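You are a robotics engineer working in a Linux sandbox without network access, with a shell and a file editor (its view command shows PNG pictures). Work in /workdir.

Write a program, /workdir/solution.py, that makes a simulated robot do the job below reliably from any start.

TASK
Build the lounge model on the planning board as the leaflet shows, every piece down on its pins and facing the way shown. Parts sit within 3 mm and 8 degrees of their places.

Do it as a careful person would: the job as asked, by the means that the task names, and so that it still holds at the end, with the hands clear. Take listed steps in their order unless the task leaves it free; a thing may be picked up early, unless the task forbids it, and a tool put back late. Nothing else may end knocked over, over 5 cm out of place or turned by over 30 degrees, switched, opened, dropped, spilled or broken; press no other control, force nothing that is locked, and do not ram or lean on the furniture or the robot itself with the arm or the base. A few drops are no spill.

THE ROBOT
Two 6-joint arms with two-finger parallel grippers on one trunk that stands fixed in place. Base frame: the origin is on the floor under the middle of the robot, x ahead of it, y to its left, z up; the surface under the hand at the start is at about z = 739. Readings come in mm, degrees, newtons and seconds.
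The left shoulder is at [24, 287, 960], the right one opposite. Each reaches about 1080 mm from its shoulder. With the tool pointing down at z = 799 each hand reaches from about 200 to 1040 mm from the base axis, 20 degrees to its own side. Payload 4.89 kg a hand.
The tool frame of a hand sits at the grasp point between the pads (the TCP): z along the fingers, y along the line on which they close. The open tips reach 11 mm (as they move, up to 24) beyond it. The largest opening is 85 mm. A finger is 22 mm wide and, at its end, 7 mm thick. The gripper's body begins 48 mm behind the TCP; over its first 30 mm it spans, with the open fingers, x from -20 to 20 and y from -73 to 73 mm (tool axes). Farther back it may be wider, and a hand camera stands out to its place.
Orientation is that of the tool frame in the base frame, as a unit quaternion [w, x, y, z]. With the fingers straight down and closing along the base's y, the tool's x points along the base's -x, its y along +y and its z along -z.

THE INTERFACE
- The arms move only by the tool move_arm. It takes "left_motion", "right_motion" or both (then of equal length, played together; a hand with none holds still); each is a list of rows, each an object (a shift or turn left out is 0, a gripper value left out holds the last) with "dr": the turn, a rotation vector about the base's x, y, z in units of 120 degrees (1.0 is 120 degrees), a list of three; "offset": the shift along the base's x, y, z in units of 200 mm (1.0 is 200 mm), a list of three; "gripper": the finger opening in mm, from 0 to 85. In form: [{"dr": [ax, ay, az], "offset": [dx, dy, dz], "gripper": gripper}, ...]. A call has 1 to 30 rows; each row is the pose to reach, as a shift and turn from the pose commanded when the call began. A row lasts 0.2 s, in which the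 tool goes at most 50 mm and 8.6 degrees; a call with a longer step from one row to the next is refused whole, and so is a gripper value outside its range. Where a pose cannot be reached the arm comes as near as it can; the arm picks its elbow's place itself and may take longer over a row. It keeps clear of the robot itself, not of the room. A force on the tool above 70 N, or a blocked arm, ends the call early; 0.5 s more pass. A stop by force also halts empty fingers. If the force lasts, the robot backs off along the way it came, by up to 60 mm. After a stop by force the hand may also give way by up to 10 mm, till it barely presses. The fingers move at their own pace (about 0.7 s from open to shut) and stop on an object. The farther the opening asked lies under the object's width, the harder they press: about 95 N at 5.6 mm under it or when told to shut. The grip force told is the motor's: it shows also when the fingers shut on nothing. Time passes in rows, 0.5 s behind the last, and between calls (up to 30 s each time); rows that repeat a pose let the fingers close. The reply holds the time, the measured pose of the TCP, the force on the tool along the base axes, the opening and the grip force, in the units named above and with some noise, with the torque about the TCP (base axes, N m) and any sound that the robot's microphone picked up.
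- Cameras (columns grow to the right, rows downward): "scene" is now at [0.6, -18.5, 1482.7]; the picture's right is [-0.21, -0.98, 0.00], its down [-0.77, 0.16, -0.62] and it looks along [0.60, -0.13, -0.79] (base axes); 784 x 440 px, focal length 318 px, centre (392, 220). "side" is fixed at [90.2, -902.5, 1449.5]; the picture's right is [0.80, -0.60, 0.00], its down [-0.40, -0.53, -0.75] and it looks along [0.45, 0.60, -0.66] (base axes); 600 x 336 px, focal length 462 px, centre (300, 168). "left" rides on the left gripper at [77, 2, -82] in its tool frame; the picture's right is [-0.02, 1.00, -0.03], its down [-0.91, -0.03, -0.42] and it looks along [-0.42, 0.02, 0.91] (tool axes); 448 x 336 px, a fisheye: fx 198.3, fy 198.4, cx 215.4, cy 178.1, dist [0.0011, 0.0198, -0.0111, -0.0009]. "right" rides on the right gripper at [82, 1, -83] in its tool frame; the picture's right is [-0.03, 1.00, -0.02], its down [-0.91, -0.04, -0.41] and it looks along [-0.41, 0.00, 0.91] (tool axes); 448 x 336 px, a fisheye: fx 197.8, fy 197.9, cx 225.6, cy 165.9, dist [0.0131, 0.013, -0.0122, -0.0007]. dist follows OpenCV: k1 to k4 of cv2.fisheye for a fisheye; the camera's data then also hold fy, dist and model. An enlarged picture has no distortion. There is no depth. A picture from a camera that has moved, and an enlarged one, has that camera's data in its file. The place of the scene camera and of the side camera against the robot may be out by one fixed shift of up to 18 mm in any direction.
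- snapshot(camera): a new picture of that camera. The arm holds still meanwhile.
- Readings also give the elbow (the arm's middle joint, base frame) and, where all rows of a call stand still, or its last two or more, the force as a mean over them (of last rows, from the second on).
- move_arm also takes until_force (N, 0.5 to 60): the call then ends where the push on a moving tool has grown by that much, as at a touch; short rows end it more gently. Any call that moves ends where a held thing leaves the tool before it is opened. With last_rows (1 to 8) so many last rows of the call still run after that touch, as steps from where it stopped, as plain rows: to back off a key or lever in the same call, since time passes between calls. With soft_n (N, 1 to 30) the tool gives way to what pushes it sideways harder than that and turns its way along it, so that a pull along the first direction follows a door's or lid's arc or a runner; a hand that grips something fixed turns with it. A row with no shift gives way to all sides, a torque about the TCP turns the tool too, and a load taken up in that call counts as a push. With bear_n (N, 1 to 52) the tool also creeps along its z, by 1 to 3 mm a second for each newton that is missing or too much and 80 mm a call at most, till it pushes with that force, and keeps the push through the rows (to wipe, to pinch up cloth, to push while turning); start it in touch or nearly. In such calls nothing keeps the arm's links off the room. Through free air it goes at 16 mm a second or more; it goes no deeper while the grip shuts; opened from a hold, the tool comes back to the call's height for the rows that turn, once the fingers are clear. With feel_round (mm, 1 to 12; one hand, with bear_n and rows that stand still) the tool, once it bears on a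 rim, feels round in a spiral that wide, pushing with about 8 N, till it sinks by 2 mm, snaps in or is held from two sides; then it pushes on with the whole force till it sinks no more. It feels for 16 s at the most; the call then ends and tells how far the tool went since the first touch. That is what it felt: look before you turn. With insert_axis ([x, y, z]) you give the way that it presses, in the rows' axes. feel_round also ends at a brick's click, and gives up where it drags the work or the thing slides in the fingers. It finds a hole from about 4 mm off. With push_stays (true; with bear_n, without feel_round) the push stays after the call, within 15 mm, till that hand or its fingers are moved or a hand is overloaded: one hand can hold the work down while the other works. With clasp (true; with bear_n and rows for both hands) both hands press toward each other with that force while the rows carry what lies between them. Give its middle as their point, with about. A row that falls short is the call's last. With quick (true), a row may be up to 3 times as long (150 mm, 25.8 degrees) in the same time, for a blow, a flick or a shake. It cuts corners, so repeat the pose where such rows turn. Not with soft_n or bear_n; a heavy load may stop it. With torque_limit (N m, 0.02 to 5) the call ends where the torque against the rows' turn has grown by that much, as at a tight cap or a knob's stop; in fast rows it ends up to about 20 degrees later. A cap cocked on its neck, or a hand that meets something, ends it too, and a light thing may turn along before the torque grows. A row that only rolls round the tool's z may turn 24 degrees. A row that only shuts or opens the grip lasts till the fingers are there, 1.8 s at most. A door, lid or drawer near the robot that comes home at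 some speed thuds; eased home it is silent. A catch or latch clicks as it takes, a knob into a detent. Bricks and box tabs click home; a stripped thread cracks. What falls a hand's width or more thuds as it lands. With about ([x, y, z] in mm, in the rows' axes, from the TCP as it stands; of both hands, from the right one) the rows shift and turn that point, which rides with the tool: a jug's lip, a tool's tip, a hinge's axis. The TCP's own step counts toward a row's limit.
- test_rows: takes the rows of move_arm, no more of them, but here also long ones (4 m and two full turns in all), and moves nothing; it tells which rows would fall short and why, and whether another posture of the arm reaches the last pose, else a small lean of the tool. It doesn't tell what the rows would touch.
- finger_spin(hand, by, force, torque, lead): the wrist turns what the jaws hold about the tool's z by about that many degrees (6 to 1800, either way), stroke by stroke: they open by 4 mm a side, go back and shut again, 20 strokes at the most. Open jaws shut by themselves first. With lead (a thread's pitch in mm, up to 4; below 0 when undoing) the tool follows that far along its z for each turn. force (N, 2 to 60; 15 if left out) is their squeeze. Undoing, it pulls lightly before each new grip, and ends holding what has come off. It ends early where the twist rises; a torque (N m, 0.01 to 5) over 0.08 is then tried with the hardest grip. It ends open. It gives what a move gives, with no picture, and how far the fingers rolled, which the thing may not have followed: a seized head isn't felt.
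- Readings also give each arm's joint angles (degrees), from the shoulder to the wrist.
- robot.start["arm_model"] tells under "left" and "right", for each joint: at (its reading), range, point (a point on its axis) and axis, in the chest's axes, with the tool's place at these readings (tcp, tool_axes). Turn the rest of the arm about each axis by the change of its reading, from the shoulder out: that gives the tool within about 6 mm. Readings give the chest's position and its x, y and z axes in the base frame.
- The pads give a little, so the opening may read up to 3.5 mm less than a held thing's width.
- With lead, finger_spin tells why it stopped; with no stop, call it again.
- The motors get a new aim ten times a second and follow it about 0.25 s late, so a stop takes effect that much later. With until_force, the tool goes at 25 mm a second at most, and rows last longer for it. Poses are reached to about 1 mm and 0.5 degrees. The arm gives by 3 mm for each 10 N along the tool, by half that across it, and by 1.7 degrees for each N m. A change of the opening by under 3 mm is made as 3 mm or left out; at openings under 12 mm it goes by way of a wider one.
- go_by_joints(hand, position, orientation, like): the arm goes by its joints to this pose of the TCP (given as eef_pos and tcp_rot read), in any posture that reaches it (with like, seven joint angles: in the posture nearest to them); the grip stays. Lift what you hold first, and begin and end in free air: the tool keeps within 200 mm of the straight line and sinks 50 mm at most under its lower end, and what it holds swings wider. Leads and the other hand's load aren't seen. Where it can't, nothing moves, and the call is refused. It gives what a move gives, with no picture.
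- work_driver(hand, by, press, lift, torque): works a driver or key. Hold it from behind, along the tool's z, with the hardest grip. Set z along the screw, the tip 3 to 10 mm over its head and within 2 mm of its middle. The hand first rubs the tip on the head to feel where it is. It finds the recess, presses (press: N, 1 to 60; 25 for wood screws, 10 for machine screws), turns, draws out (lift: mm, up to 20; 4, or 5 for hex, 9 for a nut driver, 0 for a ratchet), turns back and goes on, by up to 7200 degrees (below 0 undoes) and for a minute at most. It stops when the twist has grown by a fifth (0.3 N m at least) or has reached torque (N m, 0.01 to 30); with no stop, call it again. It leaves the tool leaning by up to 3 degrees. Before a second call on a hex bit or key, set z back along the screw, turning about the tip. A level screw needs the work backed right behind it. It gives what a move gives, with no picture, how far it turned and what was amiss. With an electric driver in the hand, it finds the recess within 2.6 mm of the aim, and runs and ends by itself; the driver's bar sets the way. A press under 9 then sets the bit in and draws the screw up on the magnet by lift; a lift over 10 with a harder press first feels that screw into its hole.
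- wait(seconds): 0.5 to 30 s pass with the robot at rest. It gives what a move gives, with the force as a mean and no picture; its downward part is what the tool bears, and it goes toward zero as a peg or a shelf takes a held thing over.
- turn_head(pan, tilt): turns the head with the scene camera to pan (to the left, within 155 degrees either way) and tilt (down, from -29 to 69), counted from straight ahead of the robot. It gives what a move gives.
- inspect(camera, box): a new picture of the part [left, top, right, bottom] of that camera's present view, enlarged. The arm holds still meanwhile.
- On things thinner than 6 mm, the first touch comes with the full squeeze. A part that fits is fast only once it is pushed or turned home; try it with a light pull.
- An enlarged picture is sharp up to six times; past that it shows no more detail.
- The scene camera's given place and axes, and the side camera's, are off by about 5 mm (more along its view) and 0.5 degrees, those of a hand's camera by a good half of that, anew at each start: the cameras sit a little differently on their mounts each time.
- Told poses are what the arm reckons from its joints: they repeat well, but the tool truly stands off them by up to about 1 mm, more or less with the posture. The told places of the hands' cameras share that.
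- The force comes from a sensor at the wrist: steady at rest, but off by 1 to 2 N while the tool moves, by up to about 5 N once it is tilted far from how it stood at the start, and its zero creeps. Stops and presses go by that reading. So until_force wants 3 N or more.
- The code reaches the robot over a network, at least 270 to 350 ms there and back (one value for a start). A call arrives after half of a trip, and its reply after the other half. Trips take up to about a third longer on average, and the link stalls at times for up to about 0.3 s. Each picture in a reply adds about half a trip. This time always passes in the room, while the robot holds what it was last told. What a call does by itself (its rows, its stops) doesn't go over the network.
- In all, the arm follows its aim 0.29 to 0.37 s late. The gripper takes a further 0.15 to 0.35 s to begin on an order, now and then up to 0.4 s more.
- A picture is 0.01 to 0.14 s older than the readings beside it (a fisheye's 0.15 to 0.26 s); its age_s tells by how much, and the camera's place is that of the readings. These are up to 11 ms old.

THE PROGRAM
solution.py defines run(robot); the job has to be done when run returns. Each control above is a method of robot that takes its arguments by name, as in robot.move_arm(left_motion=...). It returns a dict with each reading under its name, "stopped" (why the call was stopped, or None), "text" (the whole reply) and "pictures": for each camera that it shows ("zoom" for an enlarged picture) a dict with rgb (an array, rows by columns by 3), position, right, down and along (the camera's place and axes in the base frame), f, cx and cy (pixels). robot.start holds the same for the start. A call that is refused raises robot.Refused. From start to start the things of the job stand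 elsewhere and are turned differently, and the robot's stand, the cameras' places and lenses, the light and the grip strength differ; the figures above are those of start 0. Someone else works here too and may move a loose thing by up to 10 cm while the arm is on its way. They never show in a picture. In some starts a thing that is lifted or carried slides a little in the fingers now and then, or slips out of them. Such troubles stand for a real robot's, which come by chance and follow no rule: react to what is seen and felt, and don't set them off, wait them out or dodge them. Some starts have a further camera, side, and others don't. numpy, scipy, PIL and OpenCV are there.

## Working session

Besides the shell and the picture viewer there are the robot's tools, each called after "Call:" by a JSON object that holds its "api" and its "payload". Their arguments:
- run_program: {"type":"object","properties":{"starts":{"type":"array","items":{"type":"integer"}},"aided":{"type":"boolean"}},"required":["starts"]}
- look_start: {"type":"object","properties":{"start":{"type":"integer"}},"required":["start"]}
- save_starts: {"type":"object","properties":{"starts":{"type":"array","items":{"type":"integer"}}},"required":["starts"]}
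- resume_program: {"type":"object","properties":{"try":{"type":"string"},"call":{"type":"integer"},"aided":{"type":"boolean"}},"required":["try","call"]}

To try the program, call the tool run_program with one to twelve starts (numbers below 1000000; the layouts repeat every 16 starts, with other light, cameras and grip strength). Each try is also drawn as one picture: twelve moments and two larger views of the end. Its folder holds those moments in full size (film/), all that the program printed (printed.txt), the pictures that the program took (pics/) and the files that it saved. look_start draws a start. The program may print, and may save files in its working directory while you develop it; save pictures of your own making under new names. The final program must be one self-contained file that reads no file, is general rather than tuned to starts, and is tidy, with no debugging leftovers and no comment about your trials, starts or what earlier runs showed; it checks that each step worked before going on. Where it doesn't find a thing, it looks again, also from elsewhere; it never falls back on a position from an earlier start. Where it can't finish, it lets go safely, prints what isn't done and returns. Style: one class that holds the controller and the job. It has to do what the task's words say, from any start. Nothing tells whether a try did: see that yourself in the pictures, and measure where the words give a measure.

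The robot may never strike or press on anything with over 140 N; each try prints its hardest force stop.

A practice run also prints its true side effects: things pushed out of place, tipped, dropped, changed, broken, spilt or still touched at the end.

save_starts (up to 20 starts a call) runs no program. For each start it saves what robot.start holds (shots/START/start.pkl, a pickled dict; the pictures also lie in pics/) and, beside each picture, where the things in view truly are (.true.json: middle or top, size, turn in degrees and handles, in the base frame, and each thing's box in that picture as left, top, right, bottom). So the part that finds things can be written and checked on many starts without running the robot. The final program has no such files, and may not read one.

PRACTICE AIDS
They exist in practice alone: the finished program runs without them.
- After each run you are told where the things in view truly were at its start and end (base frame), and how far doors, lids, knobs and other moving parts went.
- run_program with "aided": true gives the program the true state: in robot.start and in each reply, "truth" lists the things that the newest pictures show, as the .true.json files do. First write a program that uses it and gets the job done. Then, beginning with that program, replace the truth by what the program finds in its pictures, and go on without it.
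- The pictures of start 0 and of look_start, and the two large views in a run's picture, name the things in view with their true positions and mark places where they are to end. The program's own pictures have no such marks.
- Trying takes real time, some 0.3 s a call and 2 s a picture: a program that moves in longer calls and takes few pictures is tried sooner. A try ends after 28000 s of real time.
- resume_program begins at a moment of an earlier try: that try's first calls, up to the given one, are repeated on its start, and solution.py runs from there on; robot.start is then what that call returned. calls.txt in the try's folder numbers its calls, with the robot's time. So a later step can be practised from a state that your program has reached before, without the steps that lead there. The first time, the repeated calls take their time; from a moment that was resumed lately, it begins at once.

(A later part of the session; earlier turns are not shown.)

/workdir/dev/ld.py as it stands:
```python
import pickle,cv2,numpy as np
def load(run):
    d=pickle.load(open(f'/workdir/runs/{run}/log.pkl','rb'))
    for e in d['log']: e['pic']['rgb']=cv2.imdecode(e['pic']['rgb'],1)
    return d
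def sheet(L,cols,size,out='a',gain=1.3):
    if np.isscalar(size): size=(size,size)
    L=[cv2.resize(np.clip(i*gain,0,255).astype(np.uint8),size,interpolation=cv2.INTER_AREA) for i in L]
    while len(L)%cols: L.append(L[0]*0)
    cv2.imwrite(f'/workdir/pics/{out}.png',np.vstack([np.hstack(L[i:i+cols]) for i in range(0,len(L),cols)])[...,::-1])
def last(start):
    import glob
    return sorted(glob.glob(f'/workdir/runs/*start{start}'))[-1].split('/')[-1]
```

```bash
cd /workdir; sed -n 330,620p src/p8_job.py
```

```text
        note("search", lost.kind.name, spot, radius, middle_of(seen) - self.table * Z, "tilt", angle_between(seen.pose[:3, 2], Z), "q", seen.quality)
        if radius > CLOSE_SEARCH and seen.quality > 0.3:
            return self.search(seen, middle_of(seen), CLOSE_SEARCH)
        return seen

    def find(self):
        """Finds the unsure piece anew. It may turn out to sit in the next place of the model."""
        lost = self.unsure
        self.loose = [piece for piece in self.loose if piece is not lost]
        for spot, radius in self.spots_for(lost):
            if (piece := self.search(lost, spot, radius)).quality > FAIR_MATCH:
                break
        else:
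            raise LookupError(f"the {lost.kind.name} is nowhere to be found")
        self.unsure = None
        if self.stands(piece.pose):
            piece.pose = make_pose([*middle_of(piece)[:2], self.table], heading(piece.pose) * Z)
        else:
            piece.lead = 1.0  # which way it faces is looked into once it stands
        self.take_stock(piece)
        miss = np.linalg.inv(self.board @ self.places()[0]) @ piece.pose
        if piece.kind.name == self.still_to_build()[0] and sits(piece.kind, miss):
            self.add_to_model(piece)

    # ----- handling a piece

    def check_piece(self, arm, piece, reach):
        """Takes a close look at a loose piece and corrects what is known of it."""
        kind, middle = piece.kind, middle_of(piece)
        around = self.neighbours(middle, piece)
        view = self.look(arm, middle, 1.2 * kind.radius + reach + 10)
        _, pose = likeness(cropped(view, middle, 1.8 * kind.radius + reach + 10, 1.2), kind, piece.pose, reach, around)
        twins = [twin for twin in kind.twins if twin is not kind and twin.name in self.still_to_build()]
        seen = examine(view, [kind, *twins], pose, around, piece.lead)
        note("look", kind.name, (seen.pose - piece.pose)[:2, 3], turn_between(piece.pose, seen.pose)[2], seen.quality, piece.lead, seen.lead)
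        if seen.quality < FAIR_MATCH - 0.07:
            raise RuntimeError(f"the {kind.name} is not where it was")
        piece.kind, piece.pose, piece.lead = seen.kind, seen.pose, seen.lead

    def take_hold(self, arm, piece, grasp):
        """Closes the fingers that stand beside the piece. They set it square between them."""
        for squeeze in (6, 10):
            arm.asked = max(grasp.width - squeeze, 0)
            self.set_fingers(arm, arm.asked)
            if self.reading(arm, "grasp_force") > FIRM_GRIP:
                break
        note("grip", self.opening(arm), grasp.width, self.reading(arm, "grasp_force"), (np.linalg.inv(self.tool(arm)) @ piece.pose @ grasp.pose)[:3, 3])
        if not -4 < self.opening(arm) - grasp.width < 3:
            self.set_fingers(arm, max(self.opening(arm), grasp.width) + 2 * FINGER_PLAY)
            raise RuntimeError(f"the fingers did not get hold of the {piece.kind.name}")
        miss = np.linalg.inv(self.tool(arm)) @ piece.pose @ grasp.pose
        squared = make_pose(miss[:3, 3] * (1, 0, 1), turn_between(np.eye(4), miss) * Y)
        arm.held, arm.width, arm.grip = piece, self.opening(arm), squared @ np.linalg.inv(grasp.pose)

    def pick_up(self, piece, carry):
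        """Takes the piece as planned. Returns False if it lies otherwise than the plan assumed."""
        arm, grasp, kind = carry.arm, carry.grasp, piece.kind
        piece.pose = piece.origin = carry.start

        def tool_at(height):
            tool = piece.pose @ grasp.pose
            return moved(tool, height * unit(Z - tool[2, 1] * tool[:3, 1]))

        opening = grasp.width + 2 * FINGER_PLAY
        tips = apply(tool_at(0), [(x, 0, tip_reach(opening)) for x in (-11, 11)])[:, 2].min()
        just_above = min(apply(piece.pose, kind.points)[:, 2].max() + 8 - tips, 50)
        self.travel(arm, tool_at(80), opening)
        self.check_piece(arm, piece, 20)
        if (piece.kind is not kind or np.linalg.norm((piece.pose - carry.start)[:3, 3]) > 5
                or np.linalg.norm(turn_between(piece.pose, carry.start)) > 6):
            return False
        self.move(arm, tool_at(just_above), step=20)
        self.check_piece(arm, piece, 6)
        if piece.kind is not kind or np.linalg.norm(turn_between(piece.pose, carry.start)) > 12:
            self.move(arm, moved(self.tool(arm), (80 - just_above) * Z), step=20)
            return False
        if self.feel(arm, tool_at(0), 5, 4):
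            raise RuntimeError(f"the fingers met something beside the {kind.name}")
        self.take_hold(arm, piece, grasp)
        self.rise(arm, 60)
        return True

    def sight_held(self, arm):
        """The held piece's pose as the hand's camera shows it; it may have slid down in the fingers."""
        piece, pads = arm.held, self.tool(arm) @ make_pose(12 * Z)
        view = self.look(arm, middle_of(piece), 1.2 * piece.kind.radius + 14)
        level = unit(cross(pads[:3, 1], -Z))
        setting = dict(around=self.neighbours(middle_of(piece), piece), spacing=1.5,
                       axes=np.array([level, pads[:3, 1], cross(level, pads[:3, 1])]).T)
        solids = resized(piece.kind.solids, 1, np.linalg.inv(pads) @ piece.pose)
        slides = ((-1, 0, 1), (-0.7, 0, 0.7), np.arange(-3, 14, 0.5), 0, range(-12, 13, 3), 0)
        fit = fit_pose([view], solids, sweep_pose(view, solids, pads, slides, **setting), (1.5, 1),
                       (0.2, 0.5, 2, 0, 3, 0), **setting)
        note("held", (fit.pose - pads)[:3, 3] @ setting["axes"], turn_between(pads, fit.pose) @ pads[:3, 1], fit.support)
        if fit.support < 0.35:
            raise RuntimeError(f"the {piece.kind.name} has turned in the fingers")
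        return fit.pose @ np.linalg.inv(pads) @ piece.pose

    def let_go(self, arm):
        """Opens the fingers a little and draws the hand away upward."""
        arm.held.pose, arm.held = self.tool(arm) @ arm.grip, None
        self.set_fingers(arm, arm.width + 2 * FINGER_PLAY)
        self.rise(arm, 70)

    def set_down(self, arm, pose):
        """Puts the held piece on the table."""
        piece, tool = arm.held, pose @ np.linalg.inv(arm.grip)
        self.travel(arm, moved(tool, 60 * Z))
        if not self.feel(arm, moved(tool, 6 * Z), 5, 5):
            self.feel(arm, moved(tool, -5 * Z), 4, 1.5)
        self.let_go(arm)
        piece.pose = pose

    def drag(self, piece):
        """Slides a piece out from where the fingers cannot get round it."""
        carry = plan_drag(self.arms, piece, self.scene(piece))
        note("drag", (carry.end - carry.start)[:2, 3], carry.cost)
        if not np.isfinite(carry.cost):
            raise RuntimeError(f"the {piece.kind.name} cannot be reached")
        arm, touch = carry.arm, carry.start @ carry.grasp.pose
        self.travel(arm, moved(touch, 60 * Z), 0)
        if self.feel(arm, moved(touch, 5 * Z), 5, 5) or self.feel(arm, moved(touch, -6 * Z), 3, 1):
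            end = moved(self.tool(arm), (carry.end - carry.start)[:3, 3])
            self.follow(arm, glide(arm, self.tool(arm), end, 2), bear_n=4, soft_n=4)
        self.rise(arm, 70)

    def push_home(self, arm, place, nudge):
        """Lowers the held piece onto its pins at this place of the board, aiming off by the nudge
        along the tool's axes. Tells whether it went all the way down."""
        piece, depth = arm.held, arm.held.kind.depth

        def tool_at(height):
            axes = (self.board @ place @ np.linalg.inv(arm.grip))[:3, :2].T
            pose = moved(self.board @ place, height * Z + nudge @ unit(axes * (1, 1, 0)))
            return canted(arm, pose @ np.linalg.inv(arm.grip), pose[:3, 3])

        def height(pose):
            return (pose - self.board @ place)[2, 3]

        self.travel(arm, tool_at(50))
        view = self.look(arm, (self.board @ place)[:3, 3] + 30 * self.tool(arm)[:3, 0], 120)
        self.track_board(view, [([solid("hand", piece.kind.points)], piece.pose)])
        touched = self.feel(arm, tool_at(depth + 3), 6, 5) or self.feel(arm, tool_at(-6), 8, 2)
        if touched and abs(height(piece.pose)) < 1.2:
            note("pushed", nudge, height(piece.pose))
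            return True
        if touched and height(piece.pose) < depth:
            note("stuck", height(piece.pose))
            touched = self.feel(arm, moved(self.tool(arm), -(height(piece.pose) + 8) * Z), 15, 2)
        note("pushed", nudge, height(piece.pose), (np.linalg.inv(tool_at(0)) @ self.tool(arm))[:3, 3], self.reading(arm, "wrist_force") @ self.tool(arm)[:3, :3], touched)
        if touched and height(self.sight_held(arm)) < 3:
            return True
        self.rise(arm, 50 - height(piece.pose))
        return False

    def leave_in_place(self, arm, place):
        """Lets go of the piece that sits on its pins, and makes sure that it stays there."""
        piece = arm.held
        self.let_go(arm)
        view = self.look(arm, middle_of(piece), 100)
        self.track_board(view, [(piece.kind.solids, self.board @ place)])
        piece.pose = self.board @ place
        fit = fit_pose([view], piece.kind.solids, piece.pose, (3, 1.5, 1), (9, 9, 0, 0, 0, 0), [self.model()])
        note("placed", piece.kind.name, (fit.pose - piece.pose)[:2, 3], fit.support)
        if np.linalg.norm((fit.pose - piece.pose)[:3, 3]) > 2 or fit.support < 0.4:
            raise RuntimeError(f"the {piece.kind.name} does not seem to sit in its place")
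        self.add_to_model(piece)

    def add_to_model(self, piece):
        place = self.places()[0]
        self.loose = [other for other in self.loose if other is not piece]
        self.built.append(Record(kind=piece.kind, pose=place, solids=resized(piece.kind.solids, 1, place)))

    # ----- the leaflet's steps

    def candidates(self, kind):
        """The loose pieces of a kind. If there is none but a twin too many, the least sure twin is taken for it."""
        twins = [piece for piece in self.loose if piece.kind.family == kind.family]
        if self.shortage(kind) <= 0 and not any(piece.kind is kind for piece in twins):
            piece = min(twins, key=lambda piece: piece.lead)
            piece.kind, piece.lead = kind, 0.0
        return [piece for piece in twins if piece.kind is kind]

    def plan(self, piece, goals, rests):
        """The first leg of a piece's way to one of the goals; it may be set down between in these rests."""
        return plan_carry(self.arms, grasps_of(piece.kind), same_poses(piece.kind, piece.pose), goals,
                          self.stops(piece, rests) if rests else [], self.scene(piece))

    def clear_away(self, piece):
        """Does one carry toward standing a fallen or hemmed-in piece on a free spot."""
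        carry = self.plan(piece, self.stops(piece, piece.kind.rests[:1]), piece.kind.rests[1:])
        note("CLEAR", piece.kind.name, middle_of(piece), "tilt", angle_between(piece.pose[:3, 2], Z), angle_between(carry.end[:3, 2], Z), carry.arm.name, carry.cost, "contact", carry.grasp.contact, "lean", angle_between((carry.start @ carry.grasp.pose)[:3, 2], -Z), angle_between((carry.end @ carry.grasp.pose)[:3, 2], -Z))
        self.unsure = piece
        if not np.isfinite(carry.cost):
            self.drag(piece)
        elif self.pick_up(piece, carry):
            self.set_down(carry.arm, carry.end)
        else:
            self.unsure = None

    def advance(self):
        """Does one search or one carry toward the next step of the leaflet."""
        kind = self.kit[self.still_to_build()[0]]
        if not self.unsure and not self.candidates(kind):
            self.unsure = Record(kind=kind, pose=self.board)
        if self.unsure:
            return self.find()
        if fallen := [piece for piece in self.loose if not self.stands(piece.pose)]:
            return self.clear_away(fallen[0])
        goals = [self.board @ place for place in self.places()]
        piece, carry = min(((piece, self.plan(piece, goals, [])) for piece in self.candidates(kind)),
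                           key=lambda pair: min(pair[1].cost, pair[1].least + REGRIP_COST))
        if carry.cost > carry.least + REGRIP_COST:
            carry = self.plan(piece, goals, kind.rests[:1])
        note("PLAN", len(self.built), kind.name, piece.pose[:2, 3], carry.arm.name, carry.cost, carry.last, "w", carry.grasp.width, "contact", carry.grasp.contact, "lean", angle_between((carry.start @ carry.grasp.pose)[:3, 2], -Z))
        if not np.isfinite(carry.cost):
            return self.clear_away(piece)
        self.unsure = piece
        if self.pick_up(piece, carry):
            if carry.last:
                self.fit_in(carry.arm, np.linalg.inv(self.board) @ carry.end)
            else:
                self.set_down(carry.arm, carry.end)
        self.unsure = None
        return None

    def awkwardness(self, arm, pose, scene):
        """How awkward it is to hold the held piece in this pose."""
        return holding_costs([arm], [Record(pose=np.linalg.inv(arm.grip), width=arm.width)], pose, scene).item()

    def fit_in(self, arm, place):
        """Tries the held piece on its pins till it goes down. The table top does not show which
        way its holes lie, so it is tried crosswise too."""
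        piece, places = arm.held, [place]
        if piece.kind.name == "table top":
            others = same_poses(piece.kind, place @ make_pose(turn=90 * Z))
            costs = [self.awkwardness(arm, self.board @ other, self.scene(piece)) for other in others]
            if min(costs) < 2 * REGRIP_COST:
                places.append(others[np.argmin(costs)])
        for nudge, place in itertools.product(NUDGES, places):
            if self.push_home(arm, place, nudge):
                return self.leave_in_place(arm, place)
        raise RuntimeError(f"the {piece.kind.name} does not go down on its pins")

    def put_aside(self, arm):
        """Sets the held piece down on a free spot."""
        piece = arm.held
        upward = (self.tool(arm) @ arm.grip)[2, :3]
        stops = self.stops(piece, [max(piece.kind.rests, key=lambda rest: rest[2, :3] @ upward)])
        scene = self.scene(piece)
        self.set_down(arm, min(stops, key=lambda stop: self.awkwardness(arm, stop, scene), default=piece.origin))

    def withdraw(self):
        """Puts down what the hands hold and takes them away from the work."""
        for arm in self.arms:
            if self.tool(arm)[2, 3] < self.table + 110:
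                self.rise(arm, 60)
            if arm.held:
                self.put_aside(arm)
            self.park(arm)

    def build(self):
        if not (self.attempt(self.survey) or self.attempt(self.survey)):
            return
        for step in range(len(PLAN)):
            self.mishaps = []
            for _ in range(MOST_TRIES):
                self.attempt(self.advance)
                if len(self.built) > step:
                    break
            else:
                return

    def run(self):
        try:
            self.build()
        except LookupError as loss:
            print(f"Giving up: {loss}.")
        if not self.attempt(self.withdraw):
            self.attempt(self.withdraw)
        note("built", len(self.built), self.look(None, self.board[:3, 3], 170) and "")
        print(f"Not done: {', '.join(self.still_to_build())}." if self.still_to_build() else "The lounge is built.")


def run(robot):
    LoungeBuilder(robot).run()
```

```bash
cd /workdir; cat src/p2_kit.py src/p3_edges.py
```

```text
# --------------------------------------------------------------------------- the kit

# Sizes are those of the drawing; the kit's true scale is measured on the board.
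# The board's origin is the middle of its top, with x to the right and y to the back as the
# leaflet's plan shows it. A piece's origin is the middle of its foot, and it faces -y.
BOARD = ((-170, 170), (-125, 125))
RUG = ((-91.5, 75.1), (-100, 47.3))
BOARD_THICKNESS = 20
PIN_HEIGHT = 7

# The leaflet's steps: piece, place, turn, and the number of the step that it stands on.
PLAN = [
    ("corner seat", (-125, 80, 0), 0, None),
    ("seat", (-73.5, 80, 0), 0, None),
    ("seat", (-22, 80, 0), 0, None),
    ("seat", (-125, 28.5, 0), 90, None),
    ("seat", (-125, -23, 0), 90, None),
    ("armrest", (12.5, 80, 0), 90, None),
    ("armrest", (-125, -57.5, 0), 0, None),
    ("corner backrest", (-125, 80, 25), 0, 0),
    ("backrest", (-73.5, 97.5, 25), 0, 1),
    ("backrest", (-22, 97.5, 25), 0, 2),
    ("backrest", (-142.5, 28.5, 25), 90, 3),
    ("backrest", (-142.5, -23, 25), 90, 4),
    ("table frame", (-35, -8, 0), 0, None),
    ("table top", (-35, -8, 23), 0, 12),
    ("pouffe", (40, -72, 0), 0, None),
    ("sideboard", (100, 92, 0), 0, None),
    ("armchair", (115, -25, 0), -90, None),
    ("lamp stand", (-126, -102, 0), 0, None),
    ("lamp shade", (-126, -102, 66), 0, 17),
]

# The tone of each stuff against the table's.
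TONES = {
    "table": (0, 0, 0), "board": (0.46, 0.08, 0.2), "rim": (0.1, 0.1, 0.22), "rug": (0.02, 0.21, 0.3),
    "fabric": (0.28, 0.17, 0.28), "ivory": (0.3, 0.07, 0.16), "cream": (0.5, 0.07, 0.16), "white": (0.67, 0.07, 0.16),
    "blue": (-0.25, -0.5, -0.5), "plinth": (-0.8, 0.37, 0.32), "wood": (-0.4, 0.6, 0.42), "rust": (-0.25, 0.8, 0.5),
    "black": (-1.0, -0.06, -0.11), "brass": (-0.1, 0.35, 0.75), "hole": (-1.3, 0.4, 0.35),
}


def pin(x, y, z, height=PIN_HEIGHT):
    return turned("brass", [(2.45, 0), (2.45, height - 3), (0.8, height - 0.5)], (x, y, z), 10)


def slab(stuff, half_x, half_y, bottom, top, rounding=0.0):
    return block(stuff, (-half_x, half_x), (-half_y, half_y), (bottom, top), rounding)


def drawings():
    """For each kind of piece: its solids; its holds, each the middle and the half sizes of a box
    and the axes along which the fingers may close on it; in how many turns about its axis it is
    the same (0 if it is round) and in how many it has the same outline; the holes in its foot
    and how deep the pins go into them."""
    def kind(solids, holds, alike=1, similar=None, holes=((-14, 0), (14, 0)), depth=PIN_HEIGHT):
        holes = [(x, y, 0) for x, y in holes] if alike else [(0, 0, 0)]
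        mouths = [turned("hole", [(3.6, -0.05), (3.6, 0.5)], hole, 10) for hole in holes]
        return Record(solids=solids + mouths, holds=holds, alike=alike, similar=similar or alike,
                      holes=holes, depth=depth)

    seat = [slab("fabric", 25, 25, 8, 25, 3.5), slab("plinth", 24, 24, 0, 8)]
    seat_holds = [((0, 0, 16.5), (25, 25, 8.5), "xy")]
    return {
        "corner seat": kind(seat + [pin(-17.5, -14, 25), pin(14, 17.5, 25)], seat_holds, similar=4),
        "seat": kind(seat + [pin(-14, 17.5, 25), pin(14, 17.5, 25)], seat_holds, similar=4),
        "armrest": kind([slab("rust", 25, 8, 13, 38, 3.5), slab("rust", 24, 7, 0, 13)],
                        [((0, 0, 25), (25, 8, 12), "xy"), ((0, 0, 19), (21, 5, 19), "z")], alike=2, depth=12),
        "corner backrest": kind([block("fabric", (-25, 24.5), (10, 25), (7, 25), 3.5),
                                 block("fabric", (-25, -10), (-24.5, 25), (7, 25), 3.5),
                                 block("plinth", (-24, 23.5), (11, 24), (0, 7)),
                                 block("plinth", (-24, -11), (-23.5, 24), (0, 7))],
                                [((7, 17.5, 16), (16, 7.5, 9), "y"), ((-17.5, -7, 16), (7.5, 16, 9), "x")],
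                                holes=((-17.5, -14), (14, 17.5))),
        "backrest": kind([slab("fabric", 24.5, 7.5, 7, 25, 3.5), slab("plinth", 23.5, 6.5, 0, 7)],
                         [((0, 0, 16), (24.5, 7.5, 9), "xy"), ((0, 0, 12.5), (21, 4.5, 12.5), "z")], alike=2),
        "table frame": kind([slab("wood", 21, 21, 0, 23), pin(-14, 0, 23), pin(14, 0, 23)],
                            [((0, 0, 11.5), (21, 21, 11.5), "xy")], alike=2, similar=4),
        "table top": kind([slab("ivory", 26, 26, 0, 10, 0.5), slab("white", 25.7, 25.7, -0.02, 0),
                           slab("white", 25.7, 25.7, 10, 10.02)], [((0, 0, 5), (26, 26, 5), "xyz")], alike=2, similar=4),
        "pouffe": kind([turned("rust", [(14, 0), (16.6, 3), (16.6, 16.6), (13, 20.2)])],
                       [((0, 0, 10), (6, 16.6, 8), "y"), ((0, 0, 10.1), (9, 9, 10.1), "z")], alike=0),
        "sideboard": kind([slab("wood", 55.9, 13, 9, 44), slab("plinth", 52, 10.5, 0, 9),
                           block("cream", (-53, 53), (-14.1, -12), (11, 42.5))],
                          [((x, 0, 27), (20, 13, 17), "y") for x in (0, -36, 36)]
                          + [((x, 0, 22), (16, 10.5, 22), "z") for x in (0, -36, 36)],
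                          similar=2, holes=((-35, 0), (35, 0))),
        "armchair": kind([block("blue", (-20, 20), (-24, 24), (8, 25), 3.5),
                          block("blue", (-25, 25), (12, 24), (8, 52), 3.5),
                          block("blue", (-25, -16), (-23, 24), (8, 37), 3.5),
                          block("blue", (16, 25), (-23, 24), (8, 37), 3.5), slab("plinth", 22, 22, 0, 8)],
                         [((0, 0, 23), (25, 23, 14), "x"), ((0, 0, 16.5), (16, 24, 8.5), "y")]),
        "lamp stand": kind([turned("black", [(13, 0), (13, 16)]), turned("black", [(3, 16), (3, 76.5), (1.4, 78)])],
                           [((0, 0, 36), (3, 3, 20), "y")], alike=0, depth=14),
        "lamp shade": kind([turned("cream", [(14, 0), (12, 20)]), turned("white", [(12, 20), (12, 20.05)])],
                           [((0, 0, 9), (6, 13.5, 9), "y"), ((0, 0, 10), (8, 8, 10), "z")], alike=0, depth=12),
    }


def resized(solids, scale, pose=np.eye(4)):
    return [solid(part.stuff, apply(pose, part.points * scale)) for part in solids]


def make_board(scale):
    """The board's solids: the plate, its top, the rug printed on that, and the pins."""
    kinds = drawings()
    pins = [pin(*apply(make_pose(place, turn * Z), hole), kinds[name].depth)
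            for name, place, turn, base in PLAN if base is None for hole in kinds[name].holes]
    plate = [block("rim", *BOARD, (-BOARD_THICKNESS, 0)), block("board", *BOARD, (0, 0.03)),
             block("rug", *RUG, (0, 0.06))]
    return resized(plate + pins, scale)


def resting_poses(kind):
    """The ways in which a piece can lie on a level surface through the origin, upright first."""
    planes = ConvexHull(kind.points).equations
    heights = -(planes[:, :3] @ kind.balance + planes[:, 3])
    rests = [np.eye(4)]
    for down in (Z, X, Y, -X, -Y)[:{0: 2, 1: 5, 2: 3}[kind.alike]]:
        for _ in range(20):
            face = (planes[:, :3] @ down / heights).argmax()
            down = planes[face, :3]
        turn = Rotation.align_vectors([-Z], [down])[0].as_rotvec(degrees=True)
        if all(angle_between(-down, rest[2, :3]) > 10 for rest in rests):
            rests.append(make_pose(-planes[face, 3] * Z, turn))
    return rests


def same_poses(kind, pose):
    """All poses in which the piece takes up the same space; for a round one, a choice of them."""
    return [pose @ make_pose(turn=turn * Z) for turn in np.arange(0, 360, 360 / (kind.alike or 20))]


def sits(kind, miss):
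    """Whether a piece that is seen in this pose, in the frame of its place, is down on its pins."""
    alike = kind.similar if kind.name == "table top" else kind.alike
    return (np.linalg.norm(miss[:3, 3]) < 3 and angle_between(miss[:3, 2], Z) < 8
            and np.cos(np.radians(alike * heading(miss))) >= np.cos(np.radians(alike * 8)))


def middle_of(piece):
    return apply(piece.pose, piece.kind.middle)


def make_kit(scale):
    """The kinds of pieces at their true size."""
    kit = drawings()
    for name, kind in kit.items():
        kind.name, kind.depth = name, kind.depth * scale
        kind.solids = resized(kind.solids, scale)
        kind.shape = [part for part in kind.solids if part.stuff in (kind.solids[0].stuff, "plinth", "white")]
        kind.twins = [kit["seat"], kit["corner seat"]] if name.endswith("seat") else [kind]
        kind.family = name.replace("corner seat", "seat")
        kind.skin = skin_of(kind.solids)
        kind.points = np.concatenate([part.points for part in kind.solids])
        kind.box = np.array([kind.points.min(0), kind.points.max(0)]).T
        kind.middle = kind.box.mean(1)
        kind.centred = resized(kind.solids, 1, make_pose(-kind.middle))
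        kind.balance = np.average([part.middle for part in kind.solids], 0,
                                  [ConvexHull(part.points).volume for part in kind.solids])
        kind.radius = np.linalg.norm(kind.points - kind.middle, axis=1).max()
        kind.holds = [(np.multiply(middle, scale), np.multiply(half, scale), axes)
                      for middle, half, axes in kind.holds]
        kind.rests = resting_poses(kind)
    return kit


# ---------------------------------------------------------------- fitting by outlines

CLEAR_STEP = 0.3  # a step in tone of this size counts as a full edge


def outline(view, body, around, spacing):
    """Points on the visible outlines of a body's solids, each with its outward normal in
    the picture and the step in tone expected there."""
    solids, pose = body
    points, normals, owners = [], [], []
    for number, part in enumerate(solids):
        pixels = project(view, apply(pose, part.points))
        ring = cv2.convexHull(pixels.astype(np.float32), returnPoints=False)[:, 0]
        sides = part.points[np.roll(ring, -1)] - part.points[ring]
        steps = pixels[np.roll(ring, -1)] - pixels[ring]
        lengths = np.linalg.norm(steps, axis=1) * pixel_size(view, apply(pose, part.middle))
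        ends = np.r_[0, np.cumsum(np.minimum(lengths, np.linalg.norm(sides, axis=1)) + 1e-6)]
        count = max(int(ends[-1] / spacing), 8)
        along = np.interp((np.arange(count) + 0.5) / count * ends[-1], ends, np.arange(len(ends)))
        side = along.astype(int)
        points.append(part.points[ring][side] + sides[side] * (along - side)[:, None])
        normals.append(unit(steps[side][:, ::-1] * [1, -1]))
        owners.append(np.full(count, number))
    points, normals, owners = map(np.concatenate, (points, normals, owners))
    pixels = project(view, apply(pose, points))
    bodies = [body, *around, *view.screens]
    stuffs = np.array([part.stuff for parts, _ in bodies for part in parts] + ["table"])
    aside = normals * max(1.2, 0.6 / pixel_size(view, pose[:3, 3]))
    inner, outer = shown(view, np.array([pixels - aside, pixels + aside]), bodies)[0]
    edged = ((stuffs[outer] != stuffs[owners]) | (outer >= len(solids))) & ((inner == owners) | (inner >= len(solids)))
    keep = edged & (inner == owners) & (stuffs[outer] != "hand") & in_picture(view, pixels)
    tones = np.array([TONES.get(stuff, (np.nan,) * 3) for stuff in stuffs])
    return Record(view=view, points=points[keep], pixels=pixels[keep], normals=normals[keep],
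                  stuffs=stuffs[owners[keep]], owners=owners[keep], seen=keep.sum() / max(edged.sum(), 1),
                  expected=np.nan_to_num(tones[inner] - tones[outer])[keep],
                  grain=pixel_size(view, pose[:3, 3]))


def scan_edges(line, reach):
    """Adds to an outline how strong an edge lies at each offset along its normals."""
    blur = np.clip(0.08 * reach / line.grain, 1.0, 3.0)
    half = int(reach / line.grain + 2 * blur + 4)
    line.offsets = np.arange(-half, half + 1)
    if not len(line.points):
        line.strength = np.zeros((0, len(line.offsets)))
        return line
    across = line.pixels[:, None] + line.normals[:, None] * line.offsets[:, None]
    along = (line.normals[:, ::-1] * [1, -1])[:, None]
    colours = np.mean([read_image(line.view.image, across + k * along) for k in (-1.5, 0, 1.5)], 0)
    slopes = ndimage.gaussian_filter1d(colours, blur, axis=1, order=1, mode="nearest")
    levels = ndimage.gaussian_filter1d(colours, 4 * blur, axis=1, mode="nearest")
    steps = -3.2 * blur * slopes / levels @ TO_TONES
    size = np.linalg.norm(steps, axis=2)
    fitting = np.einsum("nkc,nc->nk", steps, unit(line.expected))
    known = np.linalg.norm(line.expected, axis=1, keepdims=True) > 0.35
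    line.strength = np.where(known, np.maximum(1.3 * fitting - 0.3 * size, 0), size)
    return line


def pick_edges(line, reach):
    """Adds to an outline the edge that each point most likely belongs to, with a weight."""
    strength = scan_edges(line, reach).strength
    before, here, after = strength[:, :-2], strength[:, 1:-1], strength[:, 2:]
    nearness = np.exp(-0.5 * (line.offsets[1:-1] / max(0.7 * reach / line.grain, 1.5)) ** 2)
    peaks = here * nearness * ((here >= before) & (here > after))
    best = np.arange(len(peaks)), peaks.argmax(1)
    bend = np.maximum(2 * here[best] - before[best] - after[best], 1e-6)
    fraction = np.clip((after[best] - before[best]) / (2 * bend), -1, 1)
    line.targets = line.pixels + line.normals * (line.offsets[best[1] + 1] + fraction)[:, None]
    line.weights = np.clip((peaks[best] - 0.04) / (CLEAR_STEP - 0.1), 0, 1)
    return line


def edge_gaps(line, pose, camera=None):
    """How far, in pixels, the outline at this pose lies from its edges."""
    pixels = project(line.view, apply(pose, line.points), camera)
    return ((pixels - line.targets) * line.normals).sum(1)


def close_gaps(gaps, lines, reach, values, leeway):
    """Adjusts the values so that gaps(values), one array for each outline, become small.
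    Stray edges count little, and each value is drawn to zero according to its leeway."""
    weights = np.concatenate([line.weights for line in lines])
    scatter = np.concatenate([np.full(len(line.weights), max(0.7, 0.15 * reach / line.grain))
                              for line in lines])
    errors = np.concatenate(gaps(values)) / scatter
    slopes = np.stack([(np.concatenate(gaps(values + 0.01 * step)) / scatter - errors) / 0.01
                       for step in np.eye(len(values))], 1)
    pull = np.asarray(leeway, float) ** -2
    change = np.zeros(len(values))
    for slack in (6, 4, 3, 2, 1.5, 1, 1, 1):
        weighted = slopes.T * weights / (1 + ((errors + slopes @ change) / slack) ** 2)
        change = -np.linalg.solve(weighted @ slopes + np.diag(pull), weighted @ errors + pull * values)
    return values + change


def edge_support(line, pose):
    """For each point of the outline, from 0 to 1, how well an edge bears it out."""
    return line.weights * (np.abs(edge_gaps(line, pose)) < max(1.2, 0.6 / line.grain))


ON_TABLE = (20, 20, 0, 0, 0, 20)  # leeway of a thing that can only slide and turn where it stands


def fit_pose(views, solids, pose, reaches, leeway=ON_TABLE, around=(), spacing=2.0, axes=np.eye(3)):
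    """Moves a body till its outline lies on the edges in the views, looking for them within each
    of the reaches in turn. Leeway tells how far it may shift along and turn about the axes."""
    free = np.flatnonzero(leeway)

    def posed(values):
        change = np.zeros(6)
        change[free] = values
        return moved(pose, axes @ change[:3], axes @ change[3:])

    values = np.zeros(len(free))
    for reach in reaches:
        lines = [pick_edges(outline(view, (solids, posed(values)), around, spacing), reach) for view in views]
        values = close_gaps(lambda v: [edge_gaps(line, posed(v)) for line in lines], lines, reach,
                            values, np.take(leeway, free))
    support = np.concatenate([edge_support(line, posed(values)) for line in lines])
    return Record(pose=posed(values), support=support.sum() / max(len(support), 8),
                  seen=max(line.seen for line in lines), lines=lines)


def sweep_pose(view, solids, pose, ranges, around=(), spacing=2.0, axes=np.eye(3)):
    """The best match of a body's outline among all shifts along and turns about the axes that
    the six ranges list."""
    trials = np.array(list(itertools.product(*map(np.atleast_1d, ranges))), float)
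    line = scan_edges(outline(view, (solids, pose), around, spacing), 1.5 * np.abs(trials).max())
    if not len(line.points):
        return pose
    line.targets = line.pixels
    rates = np.array([edge_gaps(line, moved(pose, axes @ step[:3], axes @ step[3:])) for step in np.eye(6)])
    columns = np.clip(np.rint(trials @ rates).astype(int) - line.offsets[0], 0, len(line.offsets) - 1)
    scores = np.tanh(line.strength / CLEAR_STEP)[np.arange(len(line.points)), columns].sum(1)
    change = trials[scores.argmax()]
    return moved(pose, axes @ change[:3], axes @ change[3:])
```

```bash
cd /workdir; grep -n "" runs/016_start168/notes.txt | sed -n 75,125p; cat dev/q1.py; cat dev/devtail.py
```

```text
75:139 track board [ 0.06 -0.12] -0.02 0.85 363
76:139 placed seat [-0.51  0.2 ] 0.91
77:139 PLAN 4 seat [1010.25  351.19] left 10.37 True w 48.53 contact 342 lean 15.00
78:139 route 1 -3.00
79:140 route 1 -3.00
80:142 look seat [ 0.11 -0.92] -0.13 0.77 0.03 0.08
81:144 look seat [-0.12  0.11] 0.04 0.73 0.08 0.11
82:146 grip 48.30 48.53 36.3 [-0.16 -0.24  0.19]
83:147 route 4 -3.00
84:149 track board [-0.42  0.46] 0.07 0.83 382
85:151 pushed [0. 0.] -0.01
86:154 track board [0.21 0.02] 0.11 0.92 319
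87:154 placed seat [0.8  0.34] 0.65
88:154 PLAN 5 armrest [ 721.08 -355.84] right 4.20 True w 15.53 contact 126 lean 15.00
89:154 route 1 -3.00
90:156 route 1 -3.00
91:158 look armrest [-0.22  0.96] -0.58 0.89 0.60 1.41
92:160 look armrest [-0.15 -0.9 ] -0.26 0.87 1.41 2.19
93:162 grip 15.60 15.53 36.4 [-0.28  0.19 -0.23]
94:163 route 2 -0.17
95:165 track board [-0.58  0.58] -0.20 0.89 402
96:167 pushed [0. 0.] -0.11
97:170 track board [ 0.54 -0.41] 0.07 0.83 296
98:170 placed armrest [-0.19  0.13] 0.72
99:170 PLAN 6 armrest [ 826.4  -280.95] right 2.64 True w 15.53 contact 154 lean 0.00
100:170 route 1 -3.00
101:172 look armrest [-0.12  0.5 ] 0.75 0.86 0.66 1.45
102:174 look armrest [0.12 0.07] 0.00 0.84 1.45 2.20
103:176 grip 15.60 15.53 33.0 [ 0.02 -0.28 -0.03]
104:177 route 1 -3.00
105:179 track board [-0.34  0.1 ] -0.01 0.86 462
106:181 pushed [0. 0.] 0.19
107:184 track board [ 0.01 -0.12] 0.02 0.84 319
108:184 placed armrest [0.26 0.06] 0.71
109:184 PLAN 7 corner backrest [720.03 230.63] left 1.24 True w 14.56 contact 350 lean 0.00
110:184 route 1 -3.00
111:185 route 1 -3.00
112:187 look corner backrest [-0.01 -0.61] 0.12 0.85 0.81 1.59
113:189 look corner backrest [-0.37 -0.03] 0.04 0.65 1.59 2.07
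114:191 grip 14.40 14.56 38.8 [ 0.24  0.3  -0.11]
115:192 route 1 -3.00
116:194 track board [-0.02 -0.32] -0.04 0.83 597
117:196 pushed [0. 0.] -0.28
118:199 track board [-0.11  0.08] 0.02 0.78 419
119:199 placed corner backrest [0.47 0.1 ] 0.76
120:199 PLAN 8 backrest [ 649.72 -145.68] left 2.77 True w 14.56 contact 337 lean 30.00
121:199 route 1 -3.00
122:201 look backrest [-0.18  0.07] -0.06 0.83 0.78 1.53
123:203 look backrest [-0.23 -0.42] -0.03 0.66 1.53 2.15
124:205 grip 14.40 14.56 38.4 [-0.02  0.25  0.2 ]
125:206 route 1 -3.00
from lib import *
run=sys.argv[1]; a,b=int(sys.argv[2]),int(sys.argv[3])
S=[]
for i,(n,args,r) in enumerate(calls(run)):
    if i<a: continue
    if i>b: break
    if n=='inspect':
        im=r['pictures']['zoom']['rgb'].copy(); cv2.putText(im,str(i),(5,35),0,1.2,(255,255,0),2); S.append(im)
        print(i,n,args['camera'])
    elif isinstance(r,dict) and 'left_eef_pos' in r:
        h='left' if 'left_motion' in args else 'right'
        print(i,n,h,len(args.get(h+'_motion',[])),{k:v for k,v in args.items() if 'motion' not in k},'t',r['clock'],r[h+'_eef_pos'],'w',r[h+'_grip_width'],'g',r[h+'_grasp_force'],'F',r[h+'_wrist_force'],'T',r[h+'_wrist_torque'],(r['stopped'] or '')[:40])
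    else: print(i,n,str(r)[:200])
if S: sheet(S[:12],4,(400,400))


# ---- development only
import pickle as _pickle, time as _time


class _Logged:
    def __init__(self, robot):
        self._robot, self.start, self.Refused = robot, robot.start, robot.Refused
        self._file = open("calls.pkl", "wb")
        self._put("start", {}, robot.start)

    def _put(self, name, args, reply):
        if isinstance(reply, dict):
            reply = dict(reply)
            reply["pictures"] = {k: dict(p, rgb=cv2.imencode(".png", p["rgb"], [cv2.IMWRITE_PNG_COMPRESSION, 1])[1])
                                 for k, p in (reply.get("pictures") or {}).items()}
        _pickle.dump((name, args, reply), self._file)
        self._file.flush()

    def __getattr__(self, name):
        def call(**args):
            global _calls
            try:
                reply = getattr(self._robot, name)(**args)
            except self.Refused as error:
                self._put(name, args, str(error))
                raise
            _calls += 1
            self._put(name, args, reply)
            return reply
        return call


_calls = 0
_notes = None


def note(*words):
    global _notes
    _notes = _notes or open("notes.txt", "w")
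    with np.printoptions(precision=2, suppress=True, linewidth=200):
        print(_calls, *["%.2f" % w if isinstance(w, (float, np.floating)) else w for w in words], file=_notes, flush=True)


_run = run


def run(robot):
    began = _time.time(), _time.process_time()
    try:
        _run(_Logged(robot))
    finally:
        print("real %.0f cpu %.0f calls %d" % (_time.time() - began[0], _time.process_time() - began[1], _calls))
```

```bash
cd /workdir; sed -n 126,200p runs/016_start168/notes.txt; cd dev; export OMP_NUM_THREADS=1 OPENBLAS_NUM_THREADS=1; python3 q1.py 016_start168 227 262; cat lib.py
```

```text
208 track board [-0.17 -0.07] 0.03 0.92 654
210 pushed [0. 0.] -0.37
213 track board [0.15 0.24] 0.03 0.90 547
213 placed backrest [-0.45  0.54] 0.72
213 PLAN 9 backrest [891.   285.81] left 3.79 True w 14.56 contact 337 lean 30.00
213 route 1 -3.00
215 look backrest [-0.5 -0.5] -0.47 0.87 0.70 1.49
217 look backrest [ 0.2  -0.52] 0.13 0.71 1.49 2.11
219 grip 14.70 14.56 37.3 [ 0.19 -0.24  0.08]
220 route 2 -3.00
222 track board [-0.35  0.05] 0.02 0.92 456
224 pushed [0. 0.] -0.03
227 track board [0.03 0.06] 0.02 0.89 399
227 placed backrest [-0.42 -0.88] 0.86
227 PLAN 10 backrest [ 972.58 -234.46] right 0.81 True w 14.56 contact 350 lean 15.00
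227 route 1 -3.00
228 route 1 -3.00
230 look backrest [0.17 0.52] 0.16 0.87 0.78 1.57
232 look backrest [-0.04  0.59] 0.08 0.72 1.57 2.16
234 grip 14.40 14.56 37.7 [ 0.27 -0.23 -0.02]
235 route 2 -3.00
237 track board [ 0.72 -0.45] 0.02 0.73 515
239 stuck -1.28
240 pushed [0. 0.] -1.37 [0.15 0.12 1.38] [ -0.3   -1.41 -11.59] False
241 route 1 -3.00
243 track board [-0.24 -0.06] -0.03 0.74 510
245 pushed [1.5 0. ] -0.98
248 track board [ 0.03 -0.1 ] -0.10 0.76 430
248 placed backrest [-0.89 -0.03] 0.83
248 PLAN 11 backrest [1039.07 -366.96] right 12.17 True w 14.56 contact 350 lean 15.00
248 route 18 0.63
250 look backrest [-0.07  0.7 ] 0.44 0.88 0.80 1.61
252 look backrest [0.52 0.05] -0.20 0.67 1.61 2.26
254 grip 14.40 14.56 38.2 [-0.09  0.85  0.07]
255 route 1 -2.41
257 track board [0.18 0.41] 0.20 0.86 481
259 pushed [0. 0.] 0.04
262 track board [ 0.   -0.28] -0.14 0.84 454
262 placed backrest [-0.78  0.45] 0.80
262 PLAN 12 table frame [572.65  57.79] left 0.16 True w 40.76 contact 350 lean 0.00
262 route 1 -3.00
263 route 1 -3.00
265 look table frame [-0.12  0.06] -0.49 0.81 0.06 0.14
267 look table frame [ 0.44 -0.14] -0.10 0.79 0.14 0.22
269 grip 40.80 40.76 36.1 [ 0.19 -0.36  0.26]
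270 route 1 -2.97
272 track board [-0.29  0.34] 0.04 0.73 607
274 pushed [0. 0.] 0.09
277 track board [-0.14  0.33] 0.02 0.80 488
277 placed table frame [-0.07  0.  ] 0.71
277 PLAN 13 table top [619.21 378.4 ] left 2.56 True w 50.47 contact 154 lean 0.00
277 route 1 -3.00
279 look table top [ 0.25 -0.68] -0.12 0.78 0.00 0.00
281 look table top [ 0.25 -0.44] 0.03 0.68 0.00 0.00
283 grip 50.40 50.47 35.4 [ 0.04 -0.43  0.29]
284 route 2 -3.00
286 track board [0.19 0.02] 0.02 0.77 701
288 stuck 5.87
289 pushed [0. 0.] 5.87 [-0.27  0.01 -5.87] [ 0.31 -0.06 -1.  ] True
290 held [ 0.68  0.08 -0.56] 0.80 0.67
291 route 1 -3.00
293 track board [ 0.03 -0.07] -0.07 0.72 651
295 pushed [0. 0.] -0.33
298 track board [-0.16 -0.13] 0.01 0.74 628
298 placed table top [0.07 0.08] 0.79
298 PLAN 14 pouffe [ 891.23 -439.6 ] right 5.11 True w 32.22 contact 100 lean 30.00
298 route 1 -3.00
299 route 1 -3.00
301 look pouffe [0.24 0.49] 0.00 0.74 0.69 1.38
303 look pouffe [0.35 0.08] 0.00 0.67 1.38 1.93
305 grip 32.40 32.22 35.5 [-0.38  0.4  -0.24]
306 route 1 -3.00
308 track board [0.88 0.46] 0.29 0.69 572
310 pushed [0. 0.] -0.07
313 track board [-0.58 -0.41] -0.32 0.78 631
227 inspect left
228 move_arm left 24 {} t 517.3 [409.8, 459.6, 1219.8] w 23.1 g 0.0 F [0.2, 0.7, 0.1] T [-0.12, 0.04, 0.0] 
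229 move_arm right 21 {} t 522.6 [969.3, -237.6, 854.7] w 23.1 g 0.0 F [0.4, 0.1, 0.2] T [-0.01, 0.05, 0.02] 
230 inspect right
231 move_arm right 4 {} t 524.9 [970.8, -237.9, 802.5] w 23.1 g 0.1 F [0.6, 0.3, 1.0] T [-0.07, 0.1, 0.01] 
232 inspect right
233 move_arm right 7 {'until_force': 5} t 527.9 [970.0, -236.3, 774.5] w 23.1 g 0.1 F [0.5, 0.0, 0.6] T [-0.01, 0.09, 0.02] 
234 move_arm right 3 {} t 529.8 [970.0, -236.3, 775.0] w 14.4 g 37.7 F [0.2, 0.2, 1.0] T [-0.06, 0.05, -0.01] 
235 move_arm right 6 {} t 532.0 [969.6, -236.3, 834.3] w 14.4 g 37.9 F [0.4, 0.0, -0.5] T [0.01, 0.04, 0.01] 
236 move_arm right 14 {} t 535.8 [860.8, 99.1, 868.7] w 14.4 g 37.6 F [0.4, 0.1, 0.0] T [-0.01, 0.06, 0.0] 
237 inspect right
238 move_arm right 9 {'until_force': 6} t 539.2 [861.2, 99.8, 829.2] w 14.4 g 37.4 F [-0.3, 0.0, 0.1] T [0.0, -0.04, 0.01] 
239 move_arm right 9 {'until_force': 8} t 542.2 [861.6, 99.4, 817.4] w 14.4 g 37.4 F [-0.5, -0.6, 1.7] T [0.1, -0.03, 0.04] stopped in row 9 (right hand): the force
240 move_arm right 4 {'until_force': 15} t 544.0 [861.6, 99.4, 817.3] w 14.4 g 37.4 F [-2.4, -1.7, 11.3] T [-0.02, 0.04, 0.02] 
241 move_arm right 5 {} t 545.9 [861.8, 99.7, 862.4] w 14.4 g 37.5 F [-0.4, -0.7, 0.5] T [0.09, -0.04, 0.01] 
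242 move_arm right 4 {} t 547.7 [860.0, 98.7, 868.1] w 14.4 g 37.6 F [-0.2, -0.7, -0.2] T [0.09, -0.03, 0.02] 
243 inspect right
244 move_arm right 8 {'until_force': 6} t 550.9 [859.7, 98.5, 829.1] w 14.4 g 38.0 F [0.0, -0.6, 0.2] T [0.07, 0.01, 0.02] 
245 move_arm right 9 {'until_force': 8} t 553.6 [861.0, 99.1, 817.7] w 14.4 g 37.4 F [0.2, -1.1, 1.6] T [0.14, 0.01, 0.05] stopped in row 9 (right hand): the force
246 move_arm right 3 {} t 555.6 [860.2, 99.1, 817.7] w 22.5 g 0.1 F [-0.1, -0.7, 0.2] T [0.11, 0.0, 0.04] 
247 move_arm right 6 {} t 557.7 [860.1, 99.5, 887.6] w 22.5 g 0.0 F [1.1, -0.1, -0.3] T [0.02, 0.15, -0.01] 
248 inspect right
249 move_arm right 16 {} t 564.3 [1035.1, -368.9, 854.9] w 22.5 g 0.1 F [0.2, 0.3, 0.5] T [-0.05, 0.06, 0.0] 
250 inspect right
251 move_arm right 4 {} t 566.6 [1034.5, -367.5, 801.7] w 22.5 g 0.0 F [0.9, 0.2, -0.7] T [0.0, 0.11, 0.02] 
252 inspect right
253 move_arm right 7 {'until_force': 5} t 569.5 [1035.9, -368.6, 774.5] w 22.5 g 0.0 F [-0.4, -0.4, -0.1] T [0.07, -0.06, 0.02] 
254 move_arm right 3 {} t 571.5 [1035.9, -368.8, 775.0] w 14.4 g 38.2 F [-0.3, -0.8, 0.1] T [0.11, -0.03, 0.03] 
255 move_arm right 6 {} t 573.6 [1036.4, -368.5, 835.3] w 14.4 g 38.1 F [-0.3, 0.0, -0.7] T [0.01, -0.06, -0.02] 
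256 move_arm right 16 {} t 577.8 [811.2, 93.0, 868.4] w 14.4 g 38.1 F [0.1, -0.6, -0.1] T [0.1, 0.02, 0.03] 
257 inspect right
258 move_arm right 8 {'until_force': 6} t 580.9 [811.0, 93.9, 829.2] w 14.4 g 38.2 F [-0.2, -0.8, 0.8] T [0.1, 0.01, 0.04] 
259 move_arm right 9 {'until_force': 8} t 583.8 [811.4, 93.8, 818.7] w 14.4 g 38.2 F [0.7, -0.8, 2.0] T [0.1, 0.05, 0.04] stopped in row 9 (right hand): the force
260 move_arm right 3 {} t 585.7 [811.3, 93.8, 818.7] w 22.5 g 0.0 F [0.2, -0.4, 1.4] T [0.05, 0.09, 0.04] 
261 move_arm right 6 {} t 587.9 [811.4, 93.6, 888.7] w 22.5 g 0.1 F [0.2, -0.4, 0.1] T [0.07, 0.04, -0.01] 
262 inspect right
import glob,time,sys
for _f in sorted(glob.glob('/workdir/src/p*.py')): exec(compile(open(_f).read(),_f,'exec'))
from ld import *
np.set_printoptions(suppress=True,linewidth=200,formatter={'float':'{:6.2f}'.format})
def rgb(v): return np.clip(v.image-BLACK_LEVEL,0,255).astype(np.uint8)
def draw(im,v,body,col=(0,255,0),r=10,sp=2):
    l=outline(v,body,[],sp)
    for u in l.pixels: cv2.circle(im,(int(u[0]*16),int(u[1]*16)),r,col,-1,cv2.LINE_AA,4)
def note(*a): print(*["%.2f" % w if isinstance(w, (float, np.floating)) else w for w in a])
def calls(run):
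    f=open(f'/workdir/runs/{run}/calls.pkl','rb')
    while 1:
        try: n,a,r=pickle.load(f)
        except EOFError: return
        if isinstance(r,dict):
            for p in r['pictures'].values(): p['rgb']=cv2.imdecode(p['rgb'],1)
        yield n,a,r
def views_of(run):
    V=[]; truth={}
    for n,a,r in calls(run):
        if 'left_eef_pos' in r: rd=r
        for t in r.get('truth') or []: truth[t['name'],tuple(t['centre'])]=t
        if n=='inspect':
            v=make_view(r['pictures']['zoom']); v.camera=h=a['camera']
            if h!='scene': v.screens=[hand_screen(make_pose(rd[h+'_eef_pos'],Rotation.from_quat(np.roll(rd[h+'_tcp_rot'],-1)).as_rotvec(degrees=True)),rd[h+'_grip_width'])]
            V.append(v)
    return V,list(truth.values())
def topview(pan,z,cloud,c=3):
    g=np.stack(np.meshgrid(np.arange(1300,150,-c),np.arange(950,-950,-c),[z],indexing='ij'),-1)[:,:,0].astype(float)
    px=project(pan,g); im=read_image(rgb(pan),px)*in_picture(pan,px)[...,None].astype(np.uint8)
    for p in cloud[np.argsort(cloud[:,2])]:
        col=cv2.applyColorMap(np.uint8([[np.clip((p[2]-z)/400*255,0,255)]]),cv2.COLORMAP_JET)[0,0,::-1]
        cv2.circle(im,(int((950-p[1])/c),int((1300-p[0])/c)),2,col.tolist(),-1)
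    return im
def true_pose(t): return make_pose([*t['centre'][:2],t['foot_top_z'][0]],t['yaw']*Z)
```

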